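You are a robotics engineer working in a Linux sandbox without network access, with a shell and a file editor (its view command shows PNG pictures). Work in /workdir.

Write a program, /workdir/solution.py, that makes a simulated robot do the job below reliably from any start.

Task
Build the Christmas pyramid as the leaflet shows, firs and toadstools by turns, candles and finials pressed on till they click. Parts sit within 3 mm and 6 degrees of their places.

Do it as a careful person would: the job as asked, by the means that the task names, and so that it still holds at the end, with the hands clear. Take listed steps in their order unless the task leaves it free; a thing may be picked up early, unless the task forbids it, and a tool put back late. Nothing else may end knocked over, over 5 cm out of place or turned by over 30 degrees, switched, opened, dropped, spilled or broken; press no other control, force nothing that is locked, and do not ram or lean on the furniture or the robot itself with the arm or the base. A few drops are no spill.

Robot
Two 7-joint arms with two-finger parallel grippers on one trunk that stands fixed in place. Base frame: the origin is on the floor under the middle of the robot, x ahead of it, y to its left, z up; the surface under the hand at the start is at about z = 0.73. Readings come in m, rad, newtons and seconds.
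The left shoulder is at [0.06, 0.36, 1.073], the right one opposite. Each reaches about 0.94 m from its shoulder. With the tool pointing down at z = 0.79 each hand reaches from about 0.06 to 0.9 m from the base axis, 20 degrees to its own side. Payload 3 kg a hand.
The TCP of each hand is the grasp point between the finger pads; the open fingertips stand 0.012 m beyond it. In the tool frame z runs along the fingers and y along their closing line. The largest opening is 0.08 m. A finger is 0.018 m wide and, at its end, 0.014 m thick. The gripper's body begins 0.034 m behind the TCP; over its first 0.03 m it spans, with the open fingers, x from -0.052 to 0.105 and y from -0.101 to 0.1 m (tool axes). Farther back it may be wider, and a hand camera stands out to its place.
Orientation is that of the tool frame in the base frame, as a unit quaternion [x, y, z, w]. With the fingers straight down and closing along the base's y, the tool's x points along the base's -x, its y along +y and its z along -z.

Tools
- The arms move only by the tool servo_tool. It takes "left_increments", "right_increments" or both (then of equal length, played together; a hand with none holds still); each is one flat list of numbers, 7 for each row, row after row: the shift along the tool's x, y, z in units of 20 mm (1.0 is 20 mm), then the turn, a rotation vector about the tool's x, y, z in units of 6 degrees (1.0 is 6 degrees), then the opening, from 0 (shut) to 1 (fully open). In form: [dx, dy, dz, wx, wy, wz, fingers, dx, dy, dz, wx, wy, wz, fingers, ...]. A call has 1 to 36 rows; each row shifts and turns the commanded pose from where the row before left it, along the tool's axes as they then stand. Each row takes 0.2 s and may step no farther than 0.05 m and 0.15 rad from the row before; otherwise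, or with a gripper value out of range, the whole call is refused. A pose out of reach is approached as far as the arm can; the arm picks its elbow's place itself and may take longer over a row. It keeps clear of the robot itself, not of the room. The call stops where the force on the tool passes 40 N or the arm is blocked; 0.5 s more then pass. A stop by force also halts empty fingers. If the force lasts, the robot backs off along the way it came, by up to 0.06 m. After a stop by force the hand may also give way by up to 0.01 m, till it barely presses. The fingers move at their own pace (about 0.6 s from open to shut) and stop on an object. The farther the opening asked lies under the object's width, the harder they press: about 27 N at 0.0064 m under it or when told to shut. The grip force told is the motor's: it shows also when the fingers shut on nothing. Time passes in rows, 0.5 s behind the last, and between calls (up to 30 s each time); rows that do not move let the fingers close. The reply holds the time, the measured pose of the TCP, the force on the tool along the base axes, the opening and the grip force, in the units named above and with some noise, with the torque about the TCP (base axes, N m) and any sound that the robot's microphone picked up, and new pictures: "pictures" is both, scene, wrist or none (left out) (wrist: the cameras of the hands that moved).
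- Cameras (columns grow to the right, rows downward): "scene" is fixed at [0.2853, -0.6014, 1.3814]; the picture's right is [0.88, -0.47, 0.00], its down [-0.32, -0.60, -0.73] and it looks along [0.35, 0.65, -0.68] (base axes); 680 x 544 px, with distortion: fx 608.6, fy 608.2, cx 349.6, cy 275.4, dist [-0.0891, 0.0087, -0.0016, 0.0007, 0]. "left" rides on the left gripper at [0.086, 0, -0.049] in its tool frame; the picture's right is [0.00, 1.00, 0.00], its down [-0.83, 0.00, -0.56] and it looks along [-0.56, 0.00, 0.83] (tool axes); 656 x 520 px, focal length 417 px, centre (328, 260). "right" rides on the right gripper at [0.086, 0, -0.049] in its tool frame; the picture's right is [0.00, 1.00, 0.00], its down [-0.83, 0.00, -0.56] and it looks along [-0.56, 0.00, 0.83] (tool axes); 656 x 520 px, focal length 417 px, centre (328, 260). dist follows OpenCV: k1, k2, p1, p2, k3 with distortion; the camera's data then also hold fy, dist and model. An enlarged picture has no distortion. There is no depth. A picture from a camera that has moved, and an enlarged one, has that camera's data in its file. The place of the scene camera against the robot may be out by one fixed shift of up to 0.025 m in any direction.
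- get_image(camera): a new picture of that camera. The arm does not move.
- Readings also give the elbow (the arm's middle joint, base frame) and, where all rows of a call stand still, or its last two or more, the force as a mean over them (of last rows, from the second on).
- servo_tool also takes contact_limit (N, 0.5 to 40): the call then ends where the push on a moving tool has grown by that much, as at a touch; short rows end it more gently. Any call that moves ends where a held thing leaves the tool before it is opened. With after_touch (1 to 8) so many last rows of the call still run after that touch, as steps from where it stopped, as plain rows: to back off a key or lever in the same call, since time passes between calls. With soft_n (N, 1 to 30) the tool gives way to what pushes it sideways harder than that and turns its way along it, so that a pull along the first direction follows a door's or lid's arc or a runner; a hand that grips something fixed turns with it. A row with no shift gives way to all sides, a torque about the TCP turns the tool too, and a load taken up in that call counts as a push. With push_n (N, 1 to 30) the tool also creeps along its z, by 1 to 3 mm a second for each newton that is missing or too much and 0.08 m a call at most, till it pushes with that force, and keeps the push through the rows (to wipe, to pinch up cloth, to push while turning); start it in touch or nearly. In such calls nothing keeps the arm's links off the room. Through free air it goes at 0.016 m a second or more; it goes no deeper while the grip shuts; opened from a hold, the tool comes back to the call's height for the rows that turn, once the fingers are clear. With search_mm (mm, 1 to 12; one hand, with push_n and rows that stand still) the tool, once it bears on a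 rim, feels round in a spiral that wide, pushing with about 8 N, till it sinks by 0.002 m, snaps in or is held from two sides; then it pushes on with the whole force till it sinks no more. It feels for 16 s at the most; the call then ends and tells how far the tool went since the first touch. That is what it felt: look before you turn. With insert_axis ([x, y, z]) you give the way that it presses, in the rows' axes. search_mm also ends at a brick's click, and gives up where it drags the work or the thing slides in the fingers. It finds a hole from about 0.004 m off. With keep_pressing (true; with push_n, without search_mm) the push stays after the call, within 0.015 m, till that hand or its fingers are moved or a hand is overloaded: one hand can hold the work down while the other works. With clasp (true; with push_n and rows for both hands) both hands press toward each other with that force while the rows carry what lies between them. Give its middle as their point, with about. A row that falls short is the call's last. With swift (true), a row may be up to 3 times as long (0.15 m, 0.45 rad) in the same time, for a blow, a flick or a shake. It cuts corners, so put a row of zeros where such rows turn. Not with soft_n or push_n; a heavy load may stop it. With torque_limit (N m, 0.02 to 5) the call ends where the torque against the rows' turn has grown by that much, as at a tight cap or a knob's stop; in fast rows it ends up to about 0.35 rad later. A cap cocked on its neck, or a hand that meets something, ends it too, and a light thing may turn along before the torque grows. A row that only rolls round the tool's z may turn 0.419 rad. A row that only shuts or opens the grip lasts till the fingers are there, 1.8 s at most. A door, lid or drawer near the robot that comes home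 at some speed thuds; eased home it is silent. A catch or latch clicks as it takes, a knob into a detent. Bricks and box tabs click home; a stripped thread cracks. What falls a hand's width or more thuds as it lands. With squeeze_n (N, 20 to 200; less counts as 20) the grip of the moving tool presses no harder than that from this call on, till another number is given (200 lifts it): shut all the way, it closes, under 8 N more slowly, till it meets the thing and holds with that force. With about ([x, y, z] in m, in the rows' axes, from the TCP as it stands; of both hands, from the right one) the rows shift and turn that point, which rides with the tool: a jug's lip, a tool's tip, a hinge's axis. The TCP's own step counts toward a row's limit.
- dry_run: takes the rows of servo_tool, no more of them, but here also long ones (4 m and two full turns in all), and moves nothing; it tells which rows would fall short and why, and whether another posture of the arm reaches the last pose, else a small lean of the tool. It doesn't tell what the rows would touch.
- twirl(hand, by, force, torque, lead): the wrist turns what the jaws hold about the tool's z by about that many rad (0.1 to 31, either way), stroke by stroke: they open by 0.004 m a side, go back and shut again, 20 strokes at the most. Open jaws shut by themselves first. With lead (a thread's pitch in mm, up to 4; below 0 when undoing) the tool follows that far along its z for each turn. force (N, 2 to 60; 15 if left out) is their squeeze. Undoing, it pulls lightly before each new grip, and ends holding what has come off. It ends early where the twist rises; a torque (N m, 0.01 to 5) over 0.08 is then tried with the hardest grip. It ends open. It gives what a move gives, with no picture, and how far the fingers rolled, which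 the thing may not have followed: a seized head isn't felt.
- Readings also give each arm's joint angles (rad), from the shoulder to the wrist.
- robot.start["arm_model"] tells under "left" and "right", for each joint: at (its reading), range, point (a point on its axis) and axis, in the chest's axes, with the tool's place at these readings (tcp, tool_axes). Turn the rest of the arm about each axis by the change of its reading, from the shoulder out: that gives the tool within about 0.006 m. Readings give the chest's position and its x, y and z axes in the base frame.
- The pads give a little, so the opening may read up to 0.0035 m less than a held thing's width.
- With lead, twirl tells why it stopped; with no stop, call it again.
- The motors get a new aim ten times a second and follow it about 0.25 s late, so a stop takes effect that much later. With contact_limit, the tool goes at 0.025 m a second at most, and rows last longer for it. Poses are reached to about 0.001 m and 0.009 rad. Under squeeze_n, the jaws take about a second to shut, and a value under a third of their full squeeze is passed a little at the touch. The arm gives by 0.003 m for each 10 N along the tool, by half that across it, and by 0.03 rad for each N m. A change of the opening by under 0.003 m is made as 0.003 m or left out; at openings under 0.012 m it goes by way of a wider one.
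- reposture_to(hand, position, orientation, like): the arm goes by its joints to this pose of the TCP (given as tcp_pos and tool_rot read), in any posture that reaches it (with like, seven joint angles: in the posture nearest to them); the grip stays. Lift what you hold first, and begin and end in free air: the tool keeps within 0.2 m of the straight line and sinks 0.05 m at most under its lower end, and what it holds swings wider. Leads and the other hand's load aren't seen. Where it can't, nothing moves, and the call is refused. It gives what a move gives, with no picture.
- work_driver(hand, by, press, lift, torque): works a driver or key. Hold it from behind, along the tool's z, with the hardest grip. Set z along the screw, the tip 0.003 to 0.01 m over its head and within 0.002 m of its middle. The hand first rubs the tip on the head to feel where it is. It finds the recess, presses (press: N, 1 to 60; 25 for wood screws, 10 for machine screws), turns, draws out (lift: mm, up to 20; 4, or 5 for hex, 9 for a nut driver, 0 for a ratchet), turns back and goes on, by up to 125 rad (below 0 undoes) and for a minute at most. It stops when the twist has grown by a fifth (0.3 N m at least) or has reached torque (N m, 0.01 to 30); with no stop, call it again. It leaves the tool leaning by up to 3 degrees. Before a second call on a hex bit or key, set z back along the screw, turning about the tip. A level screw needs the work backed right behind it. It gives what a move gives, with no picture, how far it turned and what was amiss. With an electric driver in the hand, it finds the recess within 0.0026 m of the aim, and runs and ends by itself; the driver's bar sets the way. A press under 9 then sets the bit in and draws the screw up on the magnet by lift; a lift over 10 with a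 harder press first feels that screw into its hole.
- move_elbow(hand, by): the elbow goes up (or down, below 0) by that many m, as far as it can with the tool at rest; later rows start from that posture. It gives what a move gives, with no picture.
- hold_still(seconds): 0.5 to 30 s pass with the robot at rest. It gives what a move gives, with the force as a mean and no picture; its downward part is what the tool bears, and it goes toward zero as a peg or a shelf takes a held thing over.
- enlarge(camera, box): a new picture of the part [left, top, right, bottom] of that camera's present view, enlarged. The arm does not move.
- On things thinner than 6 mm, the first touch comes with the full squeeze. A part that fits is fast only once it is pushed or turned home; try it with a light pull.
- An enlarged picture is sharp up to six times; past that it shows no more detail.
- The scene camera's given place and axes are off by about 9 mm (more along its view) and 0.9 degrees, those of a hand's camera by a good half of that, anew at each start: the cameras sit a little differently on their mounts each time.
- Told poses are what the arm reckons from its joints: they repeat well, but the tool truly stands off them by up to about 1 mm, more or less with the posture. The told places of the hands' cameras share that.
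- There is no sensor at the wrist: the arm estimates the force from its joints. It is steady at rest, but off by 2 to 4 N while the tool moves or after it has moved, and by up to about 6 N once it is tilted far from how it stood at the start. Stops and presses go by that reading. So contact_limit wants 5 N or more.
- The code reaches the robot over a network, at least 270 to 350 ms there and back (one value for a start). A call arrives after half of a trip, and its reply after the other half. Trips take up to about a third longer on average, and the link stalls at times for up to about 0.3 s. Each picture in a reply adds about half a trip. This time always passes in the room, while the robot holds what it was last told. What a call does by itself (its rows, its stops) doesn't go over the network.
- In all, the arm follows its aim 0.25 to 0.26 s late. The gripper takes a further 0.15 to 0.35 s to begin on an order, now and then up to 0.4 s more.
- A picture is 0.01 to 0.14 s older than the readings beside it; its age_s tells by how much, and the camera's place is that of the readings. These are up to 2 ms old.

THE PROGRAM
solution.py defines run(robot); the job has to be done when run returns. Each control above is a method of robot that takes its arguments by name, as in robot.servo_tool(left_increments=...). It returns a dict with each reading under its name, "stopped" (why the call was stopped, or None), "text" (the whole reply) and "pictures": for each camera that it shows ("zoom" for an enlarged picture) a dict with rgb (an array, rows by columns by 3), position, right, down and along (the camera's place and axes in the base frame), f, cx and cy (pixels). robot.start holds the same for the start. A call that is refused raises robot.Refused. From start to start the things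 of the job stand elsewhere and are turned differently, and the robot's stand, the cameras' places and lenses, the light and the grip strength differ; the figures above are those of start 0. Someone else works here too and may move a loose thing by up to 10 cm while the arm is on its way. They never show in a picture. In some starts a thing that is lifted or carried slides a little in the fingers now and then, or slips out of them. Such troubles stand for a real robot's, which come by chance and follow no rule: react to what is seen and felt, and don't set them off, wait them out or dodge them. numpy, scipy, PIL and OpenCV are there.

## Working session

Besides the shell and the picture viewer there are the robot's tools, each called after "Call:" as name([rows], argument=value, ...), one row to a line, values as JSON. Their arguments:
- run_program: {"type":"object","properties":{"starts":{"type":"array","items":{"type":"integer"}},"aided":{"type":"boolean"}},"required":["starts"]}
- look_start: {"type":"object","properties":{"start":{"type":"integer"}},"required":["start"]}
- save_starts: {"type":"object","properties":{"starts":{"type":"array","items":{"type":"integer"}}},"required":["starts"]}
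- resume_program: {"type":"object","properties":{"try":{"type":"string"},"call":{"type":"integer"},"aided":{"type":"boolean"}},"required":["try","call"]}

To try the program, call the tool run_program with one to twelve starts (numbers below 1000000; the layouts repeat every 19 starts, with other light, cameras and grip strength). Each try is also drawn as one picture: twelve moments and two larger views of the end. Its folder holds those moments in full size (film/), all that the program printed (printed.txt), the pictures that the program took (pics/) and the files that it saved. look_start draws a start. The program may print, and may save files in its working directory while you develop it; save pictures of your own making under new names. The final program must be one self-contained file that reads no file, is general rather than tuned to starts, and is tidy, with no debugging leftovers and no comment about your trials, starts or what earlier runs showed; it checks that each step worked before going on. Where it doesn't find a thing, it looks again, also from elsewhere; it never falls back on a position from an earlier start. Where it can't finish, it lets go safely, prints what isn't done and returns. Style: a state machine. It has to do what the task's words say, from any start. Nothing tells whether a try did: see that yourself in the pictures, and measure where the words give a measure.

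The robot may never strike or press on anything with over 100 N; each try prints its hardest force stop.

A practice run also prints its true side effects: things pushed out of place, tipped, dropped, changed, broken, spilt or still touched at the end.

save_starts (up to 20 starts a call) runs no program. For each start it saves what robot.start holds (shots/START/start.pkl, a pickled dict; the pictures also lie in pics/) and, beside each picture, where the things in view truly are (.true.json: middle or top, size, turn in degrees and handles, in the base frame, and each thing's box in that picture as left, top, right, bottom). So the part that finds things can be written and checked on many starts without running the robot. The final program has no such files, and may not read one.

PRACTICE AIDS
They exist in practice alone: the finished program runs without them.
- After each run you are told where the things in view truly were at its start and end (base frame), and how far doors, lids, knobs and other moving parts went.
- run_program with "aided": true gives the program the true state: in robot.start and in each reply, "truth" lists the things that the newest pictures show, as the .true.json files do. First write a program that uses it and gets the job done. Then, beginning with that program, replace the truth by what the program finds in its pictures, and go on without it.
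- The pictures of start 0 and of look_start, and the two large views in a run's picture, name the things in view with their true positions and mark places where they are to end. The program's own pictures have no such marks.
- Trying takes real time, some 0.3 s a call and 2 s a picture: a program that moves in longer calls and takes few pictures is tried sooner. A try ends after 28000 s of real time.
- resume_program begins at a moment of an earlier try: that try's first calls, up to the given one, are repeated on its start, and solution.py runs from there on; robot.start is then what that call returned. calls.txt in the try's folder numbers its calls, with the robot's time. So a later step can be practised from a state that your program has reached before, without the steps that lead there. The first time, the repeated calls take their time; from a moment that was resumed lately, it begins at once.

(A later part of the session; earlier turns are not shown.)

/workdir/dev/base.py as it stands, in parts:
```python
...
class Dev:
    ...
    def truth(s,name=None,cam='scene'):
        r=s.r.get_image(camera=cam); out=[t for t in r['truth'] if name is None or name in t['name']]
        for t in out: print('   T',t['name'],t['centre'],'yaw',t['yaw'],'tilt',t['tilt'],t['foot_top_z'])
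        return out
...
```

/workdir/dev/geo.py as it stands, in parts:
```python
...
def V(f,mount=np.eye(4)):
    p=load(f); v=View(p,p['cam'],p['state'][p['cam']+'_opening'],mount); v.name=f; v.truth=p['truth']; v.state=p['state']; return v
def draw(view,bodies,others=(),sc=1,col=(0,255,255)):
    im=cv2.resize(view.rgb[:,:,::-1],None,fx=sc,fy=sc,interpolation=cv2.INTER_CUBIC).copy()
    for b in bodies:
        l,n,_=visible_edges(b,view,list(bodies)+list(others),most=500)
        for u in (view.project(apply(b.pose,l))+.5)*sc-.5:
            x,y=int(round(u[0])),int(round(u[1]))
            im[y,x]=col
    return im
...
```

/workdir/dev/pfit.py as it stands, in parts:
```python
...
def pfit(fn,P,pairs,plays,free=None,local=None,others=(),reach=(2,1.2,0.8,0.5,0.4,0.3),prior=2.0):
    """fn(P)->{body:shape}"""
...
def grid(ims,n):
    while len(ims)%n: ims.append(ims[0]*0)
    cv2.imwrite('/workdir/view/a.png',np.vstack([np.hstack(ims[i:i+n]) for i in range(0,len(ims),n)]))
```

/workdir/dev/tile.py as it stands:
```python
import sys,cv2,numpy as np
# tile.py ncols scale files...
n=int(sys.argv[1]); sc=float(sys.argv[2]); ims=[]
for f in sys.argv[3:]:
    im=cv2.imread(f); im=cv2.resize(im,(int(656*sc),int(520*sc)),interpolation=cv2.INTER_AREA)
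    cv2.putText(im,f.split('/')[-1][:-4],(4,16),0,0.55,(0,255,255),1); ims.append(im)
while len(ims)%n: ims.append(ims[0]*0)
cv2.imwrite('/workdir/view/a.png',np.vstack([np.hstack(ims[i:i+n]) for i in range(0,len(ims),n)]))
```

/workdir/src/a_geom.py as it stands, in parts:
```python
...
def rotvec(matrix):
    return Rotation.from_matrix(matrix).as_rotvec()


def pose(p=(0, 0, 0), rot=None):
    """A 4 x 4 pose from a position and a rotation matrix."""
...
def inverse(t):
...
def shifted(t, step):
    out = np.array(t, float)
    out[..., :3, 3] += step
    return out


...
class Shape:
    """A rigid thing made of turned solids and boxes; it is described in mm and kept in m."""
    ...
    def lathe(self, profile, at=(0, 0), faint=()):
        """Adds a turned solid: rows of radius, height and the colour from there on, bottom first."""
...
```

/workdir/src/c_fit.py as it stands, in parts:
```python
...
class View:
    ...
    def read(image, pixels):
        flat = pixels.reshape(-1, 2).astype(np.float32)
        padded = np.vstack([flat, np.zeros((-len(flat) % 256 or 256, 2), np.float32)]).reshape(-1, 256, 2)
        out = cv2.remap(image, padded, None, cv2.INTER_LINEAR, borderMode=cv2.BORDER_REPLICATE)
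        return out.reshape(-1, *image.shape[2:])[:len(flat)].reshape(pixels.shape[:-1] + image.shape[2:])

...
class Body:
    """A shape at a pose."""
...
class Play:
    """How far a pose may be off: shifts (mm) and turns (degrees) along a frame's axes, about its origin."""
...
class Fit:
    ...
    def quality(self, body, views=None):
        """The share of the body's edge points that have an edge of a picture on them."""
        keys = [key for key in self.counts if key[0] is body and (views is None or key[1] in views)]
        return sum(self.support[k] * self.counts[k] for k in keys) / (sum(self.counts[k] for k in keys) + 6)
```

View /workdir/view/a.png

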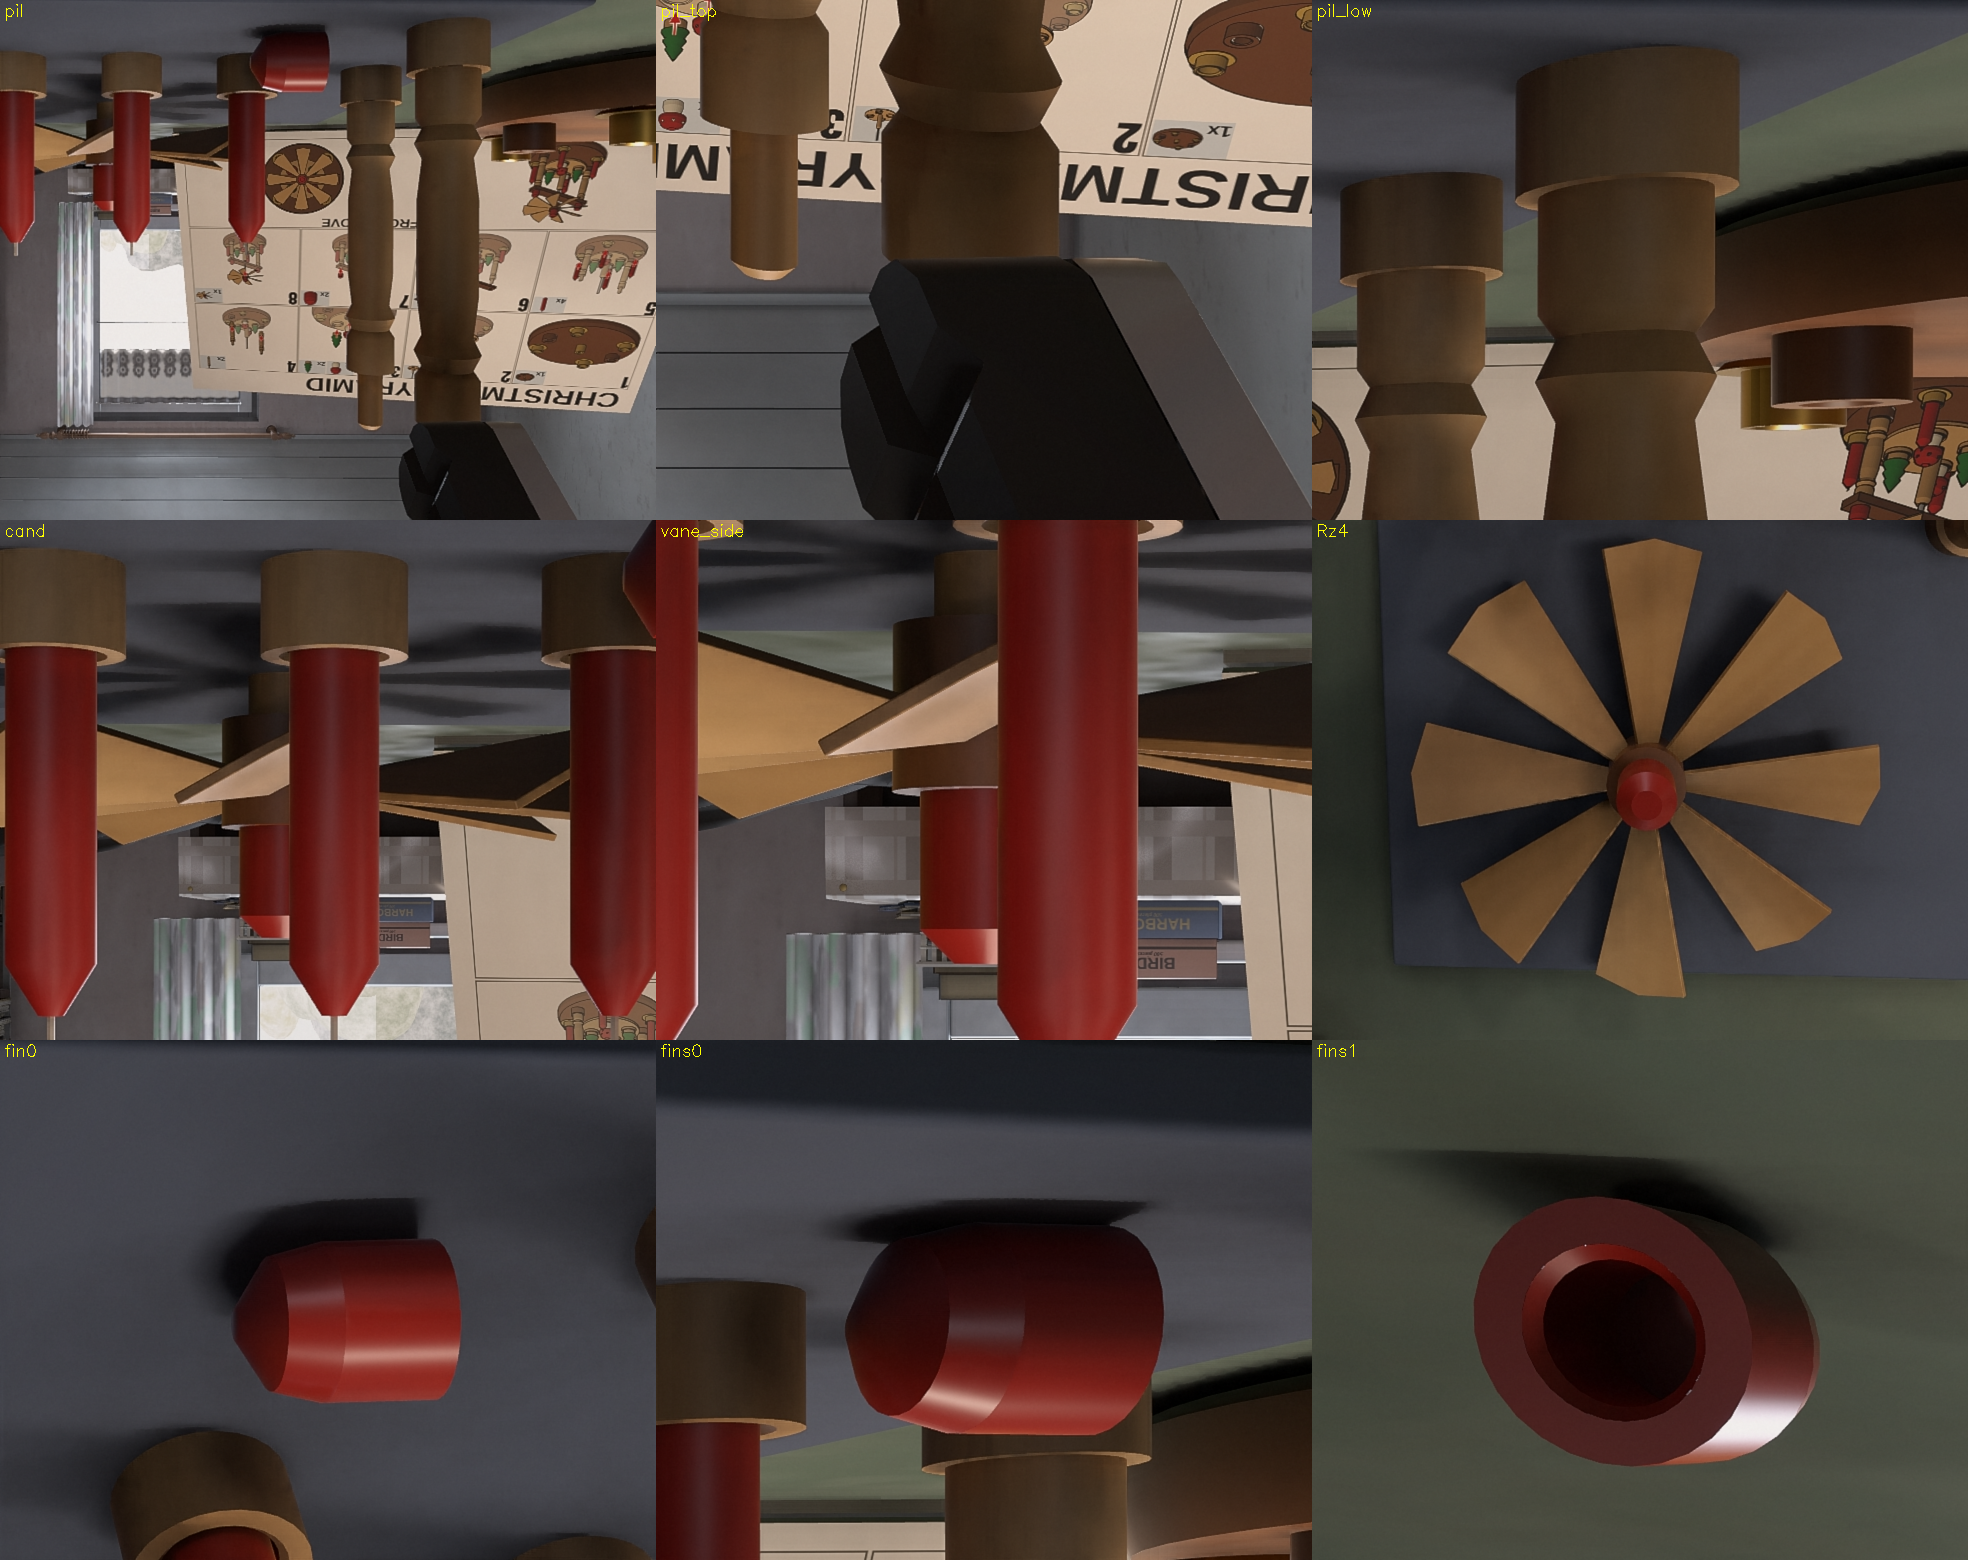

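```bash
cd /workdir; cat > dev/t8.py <<'EOF'
exec(open('/workdir/dev/pfit.py').read())
def pillar(P):
    return Shape().lathe([(0,0),(4,0),(5,1.2),(5,P['z1']),(9.5,P['z1']),(9.5,P['z2']),(P['r3'],P['z3']),(P['r4'],P['z4']),(P['r5'],P['z5']),(P['r6'],P['z6']),(P['r7'],P['z7']),(P['r8'],P['z8']),(P['r9'],P['z9']),(P['ra'],P['za']),(9.5,P['zb']),(9.5,P['zc']),(P['rt'],P['zc']),(P['rt'],P['zd']),(P['re'],147),(0,147)],faint=(7,8))
def holder(r,h,ri,rc): return Shape().lathe([(r,0),(r,h),(rc,h),(ri,h-1.2),(ri,0)],faint=(3,))
def candle(P): return Shape().lathe([(0,0),(5.8,0),(7,1.5),(7,P['c1']),(P['cr'],P['c2']),(0.6,P['c2']),(0.6,70),(0,70)])
def vane(P):
    s=Shape().lathe([(0,0),(P['hr'],0),(P['hr'],P['hh']),(P['kr'],P['hh']),(P['kr'],P['kh']),(P['kt'],49),(0,49)])
    return s
def shapes(P):
    S={}
    for b in pil: S[b]=pillar(P)
    for b in hp: S[b]=holder(P['pr'],P['ph'],5.5,6.5)
    for b in can: S[b]=candle(P)
    for b in hc: S[b]=holder(P['qr'],P['qh'],7.4,P['qc'])
    S[van]=vane(P)
    return S
P=dict(z1=14,z2=28,r3=7.6,z3=31,r4=9.5,z4=35,r5=8,z5=40,r6=9.5,z6=60,r7=9.5,z7=85,r8=8,z8=100,r9=9.5,z9=105,ra=7.6,za=109,zb=112,zc=125,rt=4.7,zd=145.5,re=3,pr=12,ph=14,qr=11.5,qh=14,qc=8.7,c1=57,c2=65,cr=2.5,hr=13,hh=25,kr=9.5,kh=44,kt=4.5)
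mk=lambda xy,z=0.74:Body(None,pose((*xy,z)))
pp=[(0.656,-0.058),(0.591,-0.056)]; cp=[(0.636,-0.113),(0.635,-0.157),(0.634,-0.201),(0.632,-0.245)]
pil=[mk(p) for p in pp]; hp=[mk(p) for p in pp]; can=[mk(p) for p in cp]; hc=[mk(p) for p in cp]; van=mk((0.746,-0.171),0.75)
for b,s in shapes(P).items(): b.shape=s
B=pil+hp+can+hc+[van]
names=['R0','R1','R2','R3','R4','pil']
vs=[V(D+n+'.pkl') for n in names]
if __name__=='__main__':
    for t in vs[0].truth+vs[5].truth[:0]: print(t['name'],t['centre'],t['foot_top_z'])
    grid([draw(v,B) for v in vs],3)
EOF
time python dev/t8.py
```

```text
pyramid foot [0.723, 0.121, 0.752] [0.73, 0.774]
pyramid turntable [0.82, 0.405, 0.829] [0.74, 0.918]
little fir [0.746, 0.499, 0.758] [0.73, 0.786]
toadstool [0.72, 0.293, 0.761] [0.74, 0.783]
little fir [0.67, 0.385, 0.768] [0.74, 0.796]
toadstool [0.789, 0.254, 0.761] [0.74, 0.783]
cross beam [0.608, 0.375, 0.754] [0.748, 0.76]
turned pillar [0.656, -0.058, 0.814] [0.741, 0.888]
turned pillar [0.591, -0.056, 0.814] [0.741, 0.888]
vane wheel [0.746, -0.171, 0.774] [0.75, 0.799]
red finial [0.597, -0.106, 0.749] [0.74, 0.759]
red finial [0.578, -0.322, 0.739] [0.726, 0.753]
pyramid candle [0.636, -0.113, 0.775] [0.74, 0.81]
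pyramid candle [0.635, -0.157, 0.775] [0.74, 0.81]
pyramid candle [0.634, -0.201, 0.775] [0.74, 0.81]
pyramid candle [0.632, -0.245, 0.775] [0.74, 0.81]
real	0m1.151s
user	0m1.199s
sys	0m0.108s
```

View /workdir/view/a.png

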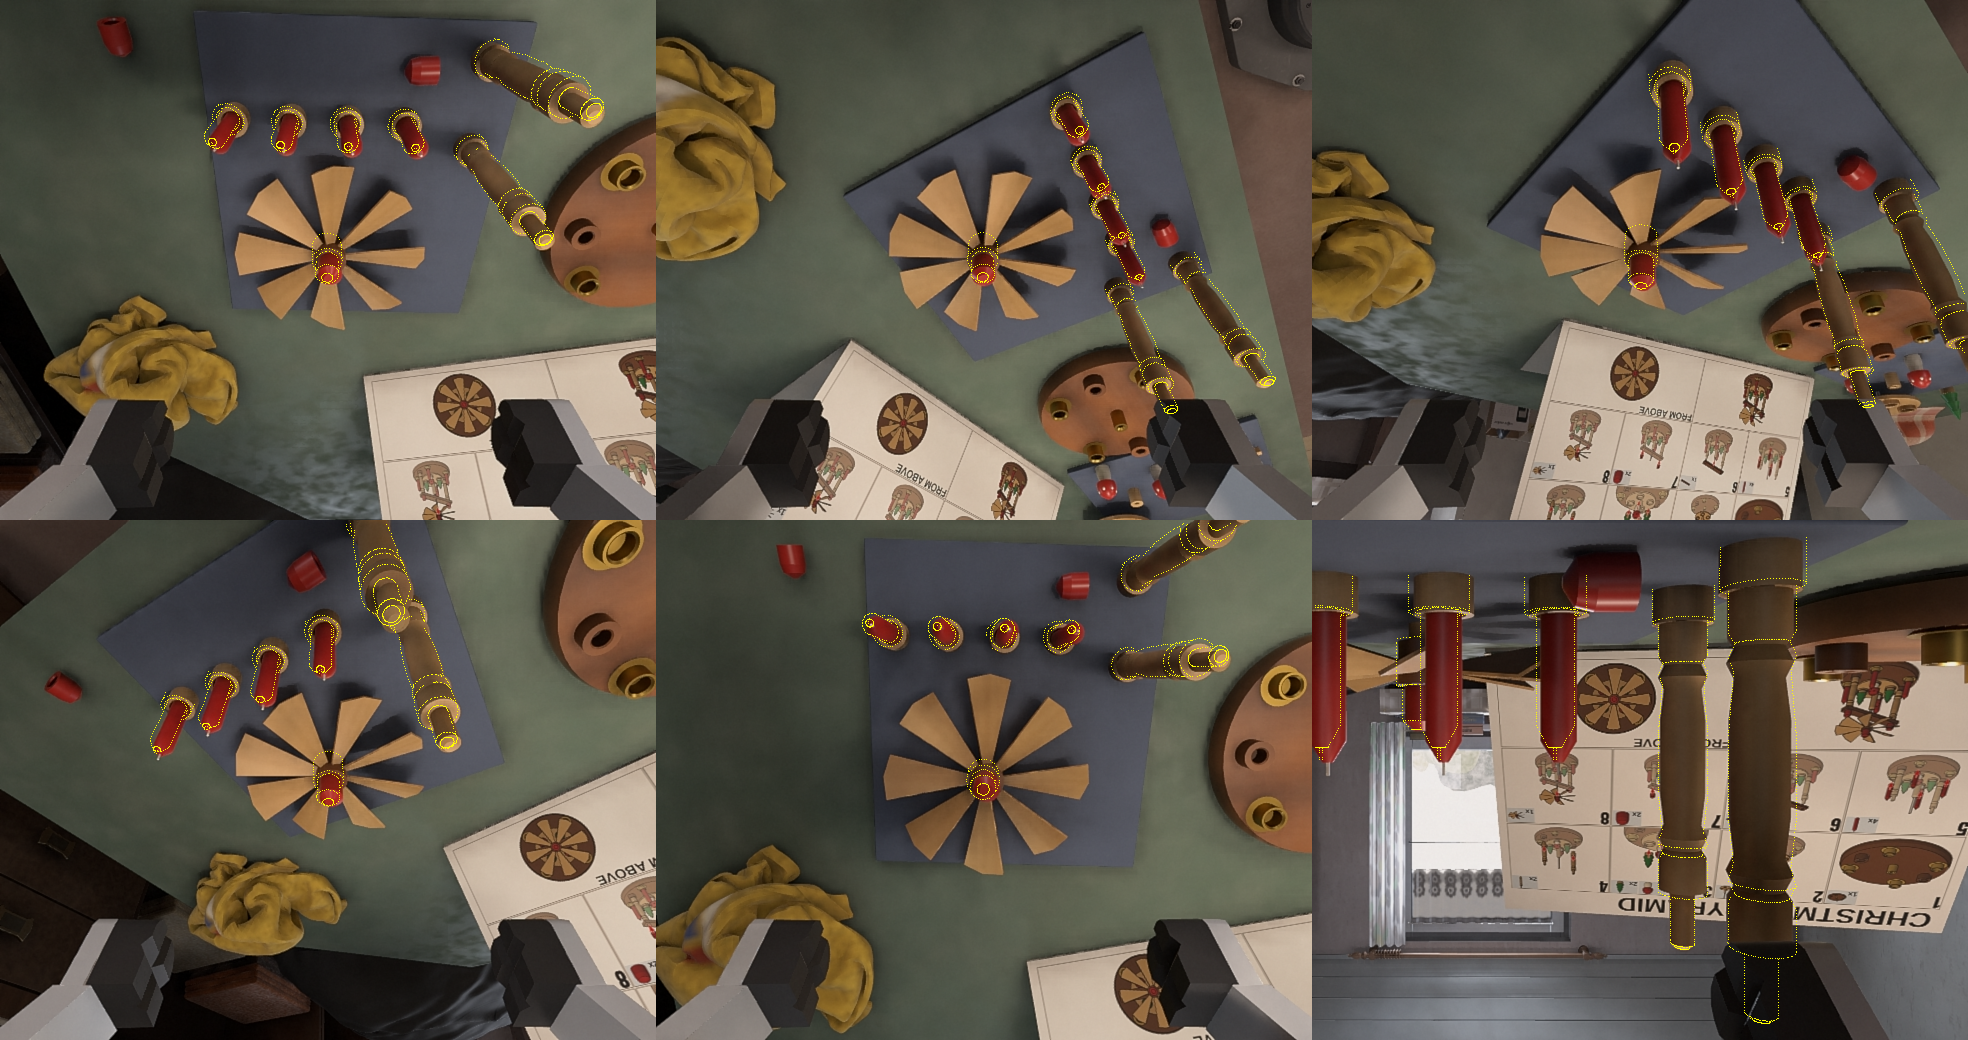

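```bash
cd /workdir; cat > dev/t9.py <<'EOF'
import sys; __name__='x'
exec(open('/workdir/dev/t8.py').read())
def candle(P): return Shape().lathe([(0,0),(5.8,0),(7,1.5),(7,P['c1']),(P['cr'],P['c2']),(0.6,P['c2']),(0.6,P['c3']),(0,P['c3'])])
P.update(c1=62,c2=70,c3=75,z1=13)
for b in pil: b.pose[2,3]=0.741
for b,s in shapes(P).items(): b.shape=s
names=['R0','R1','R2','R3','R4','pil','pil_top','pil_low','cand','vane_side','vane_side2','Rz4','Rz0','Rs0','Rs1']
vs=[V(D+n+'.pkl') for n in names]
loc=Play(np.eye(4),5,0.6)
def plays():
    pl=[(vs,loc)]+[([a,b],Play(a.pose,(.7,.7,0.2),(.01,.01,.01))) for a,b in zip(pil+can,hp+hc)]+[([van],Play(van.pose,(.7,.7,.4),(1,1,0)))]+[([b],Play(shifted(b.pose,UP*0.007),(.2,.2,.3),(1,1,0))) for b in pil+can]
    grp=[[v] for v in vs[:5]]+[vs[5:11],[vs[-2]],[vs[-1]]]; grp[4].append(vs[11]); grp[0].append(vs[12])
    return pl+[(g,Play(g[0].tool,0.5,0.06)) for g in grp]
f=Fit([(b,v) for v in vs[:6] for b in B],plays(),local=loc,reach=6*MM); print(f.amounts[0],[round(f.quality(b),2) for b in B])
f=Fit([(b,v) for v in vs for b in B],plays(),local=loc,reach=2*MM); print(f.amounts[0],[round(f.quality(b),2) for b in B])
P,f=pfit(shapes,P,[(b,v) for v in vs for b in B],plays(),local=loc,reach=(2,1.5,1.2,1,0.8,0.6,0.5,0.4))
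M=inverse(vs[0].told)@vs[0].pose; print(M[:3,3]*1e3,rotvec(M[:3,:3])*1e3)
pickle.dump({n:v.pose for n,v in zip(names,vs)},open('dev/rposes.pkl','wb'))
grid([draw(vs[k],B) for k in (5,6,7,8,9,10)],3)
EOF
time python dev/t9.py | grep -v '^ ' | cut -c1-900
```

```text
[-0.507 -0.531 -1.024 -0.579  0.305 -0.111] [0.66, 0.67, 0.93, 0.94, 0.81, 0.77, 0.73, 0.71, 0.93, 0.97, 0.96, 0.96, 0.78]
[ 0.015  0.135 -0.061  0.252  0.114 -0.199] [0.66, 0.6, 0.94, 0.96, 0.85, 0.85, 0.85, 0.82, 0.93, 0.97, 0.96, 0.96, 0.63]
z1=12.87(0.04) z2=26.75(0.07) r3=7.51(0.02) z3=29.83(0.04) r4=9.75(0.02) z4=34.86(0.06) r5=7.49(0.03) z5=39.82(0.09) r6=8.91(0.03) z6=52.46(0.33) r7=8.91(0.03) z7=82.69(0.45) r8=7.49(0.02) z8=95.77(0.08) r9=9.77(0.02) z9=100.90(0.03) ra=7.53(0.02) za=105.88(0.02) zb=108.87(0.05) zc=122.91(0.02) rt=4.94(0.01) zd=144.90(0.02) re=3.12(0.02) pr=12.00(0.01) ph=13.60(0.17) qr=11.52(0.01) qh=13.79(0.20) qc=8.46(0.01) c1=61.98(0.25) c2=70.08(0.25) cr=1.52(0.01) hr=13.94(0.01) hh=23.96(0.01) kr=9.94(0.01) kh=43.98(0.02) kt=5.00(0.02) c3=75.00(2.00)
support [0.94 0.94 1.   0.94 0.88 0.95 0.99 0.87 1.   0.96 0.98 0.98 0.85 0.77 0.97 0.96 0.96 0.72 0.93 0.84 0.93 0.97 0.98 0.98 0.98 0.81 0.79 0.97 0.95
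[-1.971 -2.925 -3.934] [-3.282  1.716 -3.075]
real	0m46.090s
user	1m24.185s
sys	0m0.273s
```

View /workdir/view/a.png

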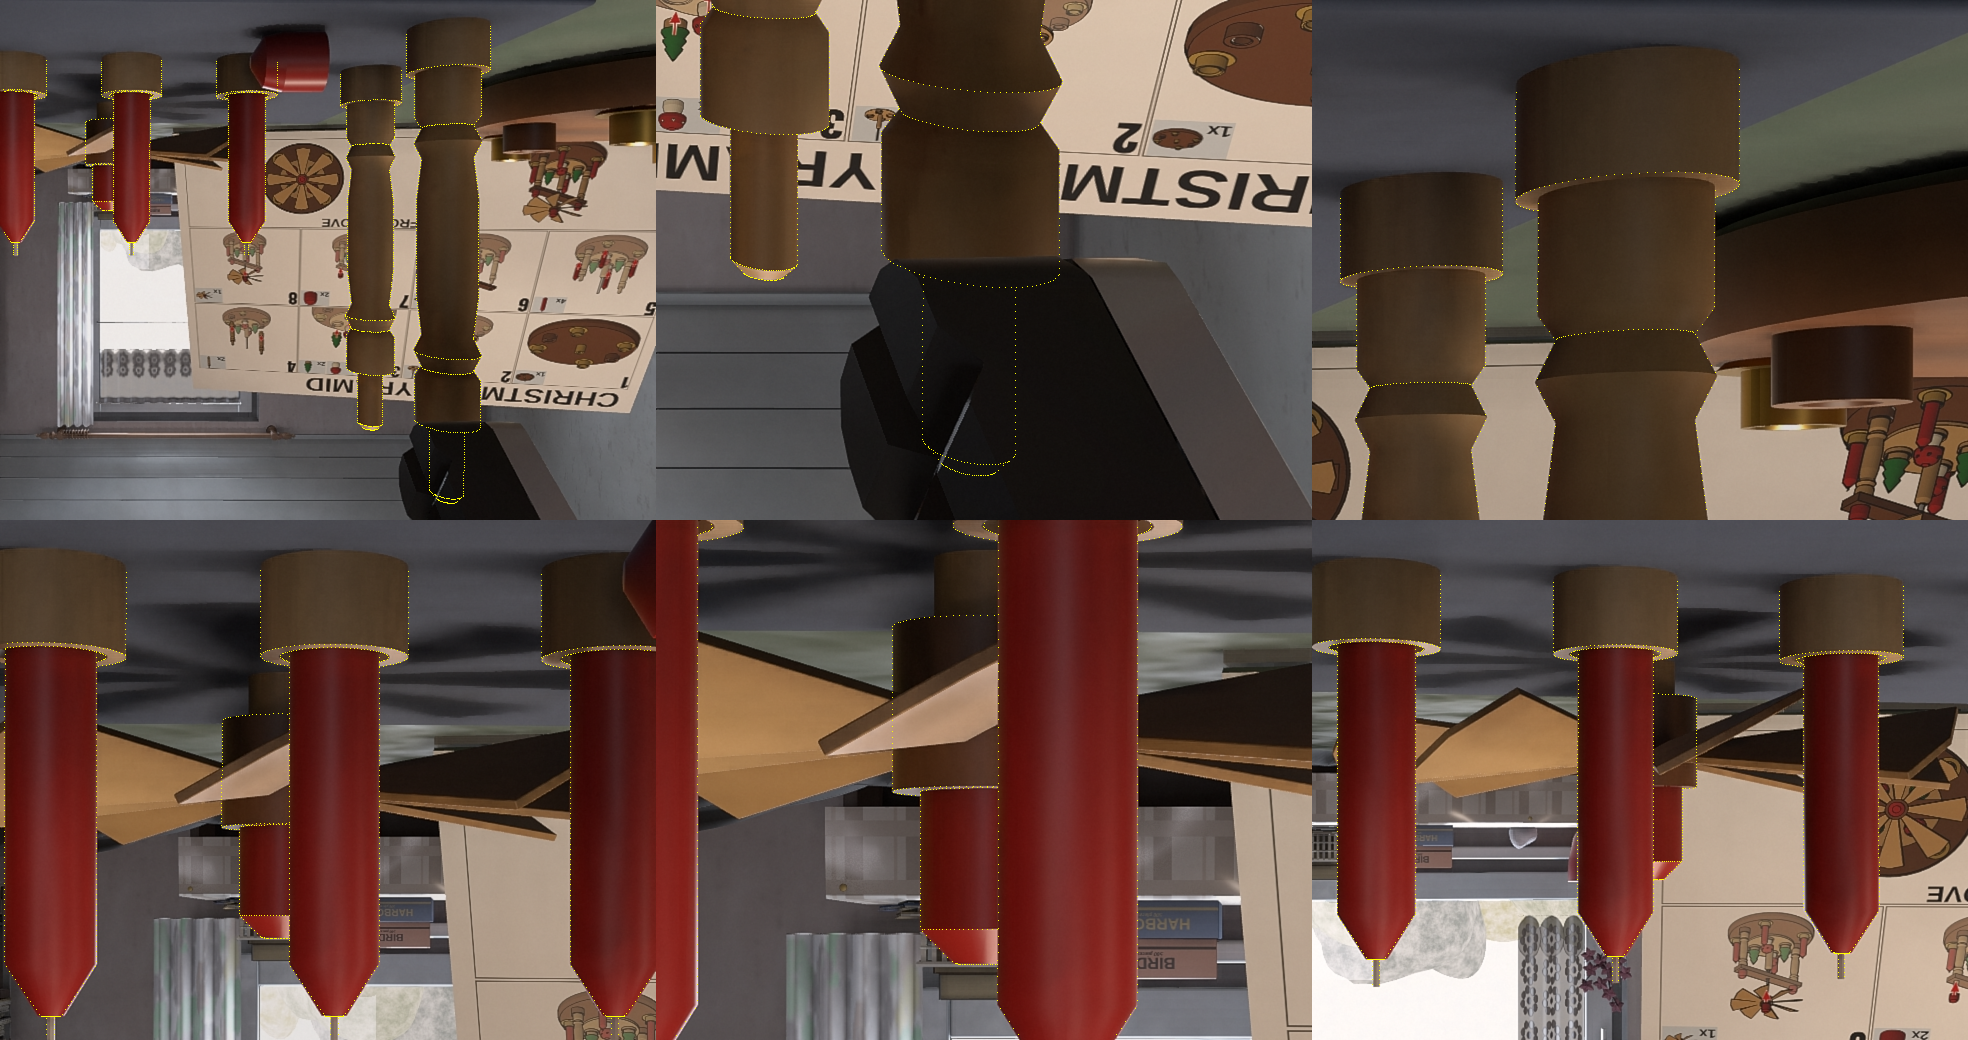

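```bash
cd /workdir; D=runs/005_start12; python dev/tile.py 3 0.9 $D/tt_top.png $D/tt_side.png $D/tt_side_low.png $D/beam_top.png $D/beam_side.png $D/L5.png; cp view/a.png view/b.png; python - <<'EOF'
exec(open('/workdir/dev/geo.py').read())
v=V(D+'L5.pkl')
for t in v.truth: print(t['name'],t['centre'],t['yaw'],t['tilt'],t['size'])
EOF
```

```text
pyramid foot [0.723, 0.121, 0.752] -87.0 0 [0.192, 0.192, 0.044]
pyramid turntable [0.82, 0.405, 0.829] 95.0 0 [0.108, 0.108, 0.178]
little fir [0.746, 0.499, 0.758] 177.0 0 [0.024, 0.024, 0.056]
toadstool [0.72, 0.293, 0.761] -176.0 0 [0.027, 0.027, 0.043]
little fir [0.67, 0.385, 0.768] -90.0 0 [0.024, 0.024, 0.056]
toadstool [0.789, 0.254, 0.761] 157.0 0 [0.027, 0.027, 0.043]
cross beam [0.608, 0.375, 0.754] 93.0 0 [0.172, 0.026, 0.012]
turned pillar [0.656, -0.058, 0.814] -92.0 0 [0.019, 0.019, 0.147]
turned pillar [0.591, -0.056, 0.814] -92.0 0 [0.019, 0.019, 0.147]
vane wheel [0.746, -0.171, 0.774] -92.0 0 [0.168, 0.168, 0.049]
red finial [0.597, -0.106, 0.749] -88.0 90 [0.019, 0.019, 0.023]
red finial [0.578, -0.322, 0.739] -40.0 104 [0.019, 0.019, 0.023]
pyramid candle [0.636, -0.113, 0.775] -92.0 0 [0.014, 0.014, 0.07]
pyramid candle [0.635, -0.157, 0.775] -92.0 0 [0.014, 0.014, 0.07]
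pyramid candle [0.634, -0.201, 0.775] -92.0 0 [0.014, 0.014, 0.07]
pyramid candle [0.632, -0.245, 0.775] -92.0 0 [0.014, 0.014, 0.07]
```

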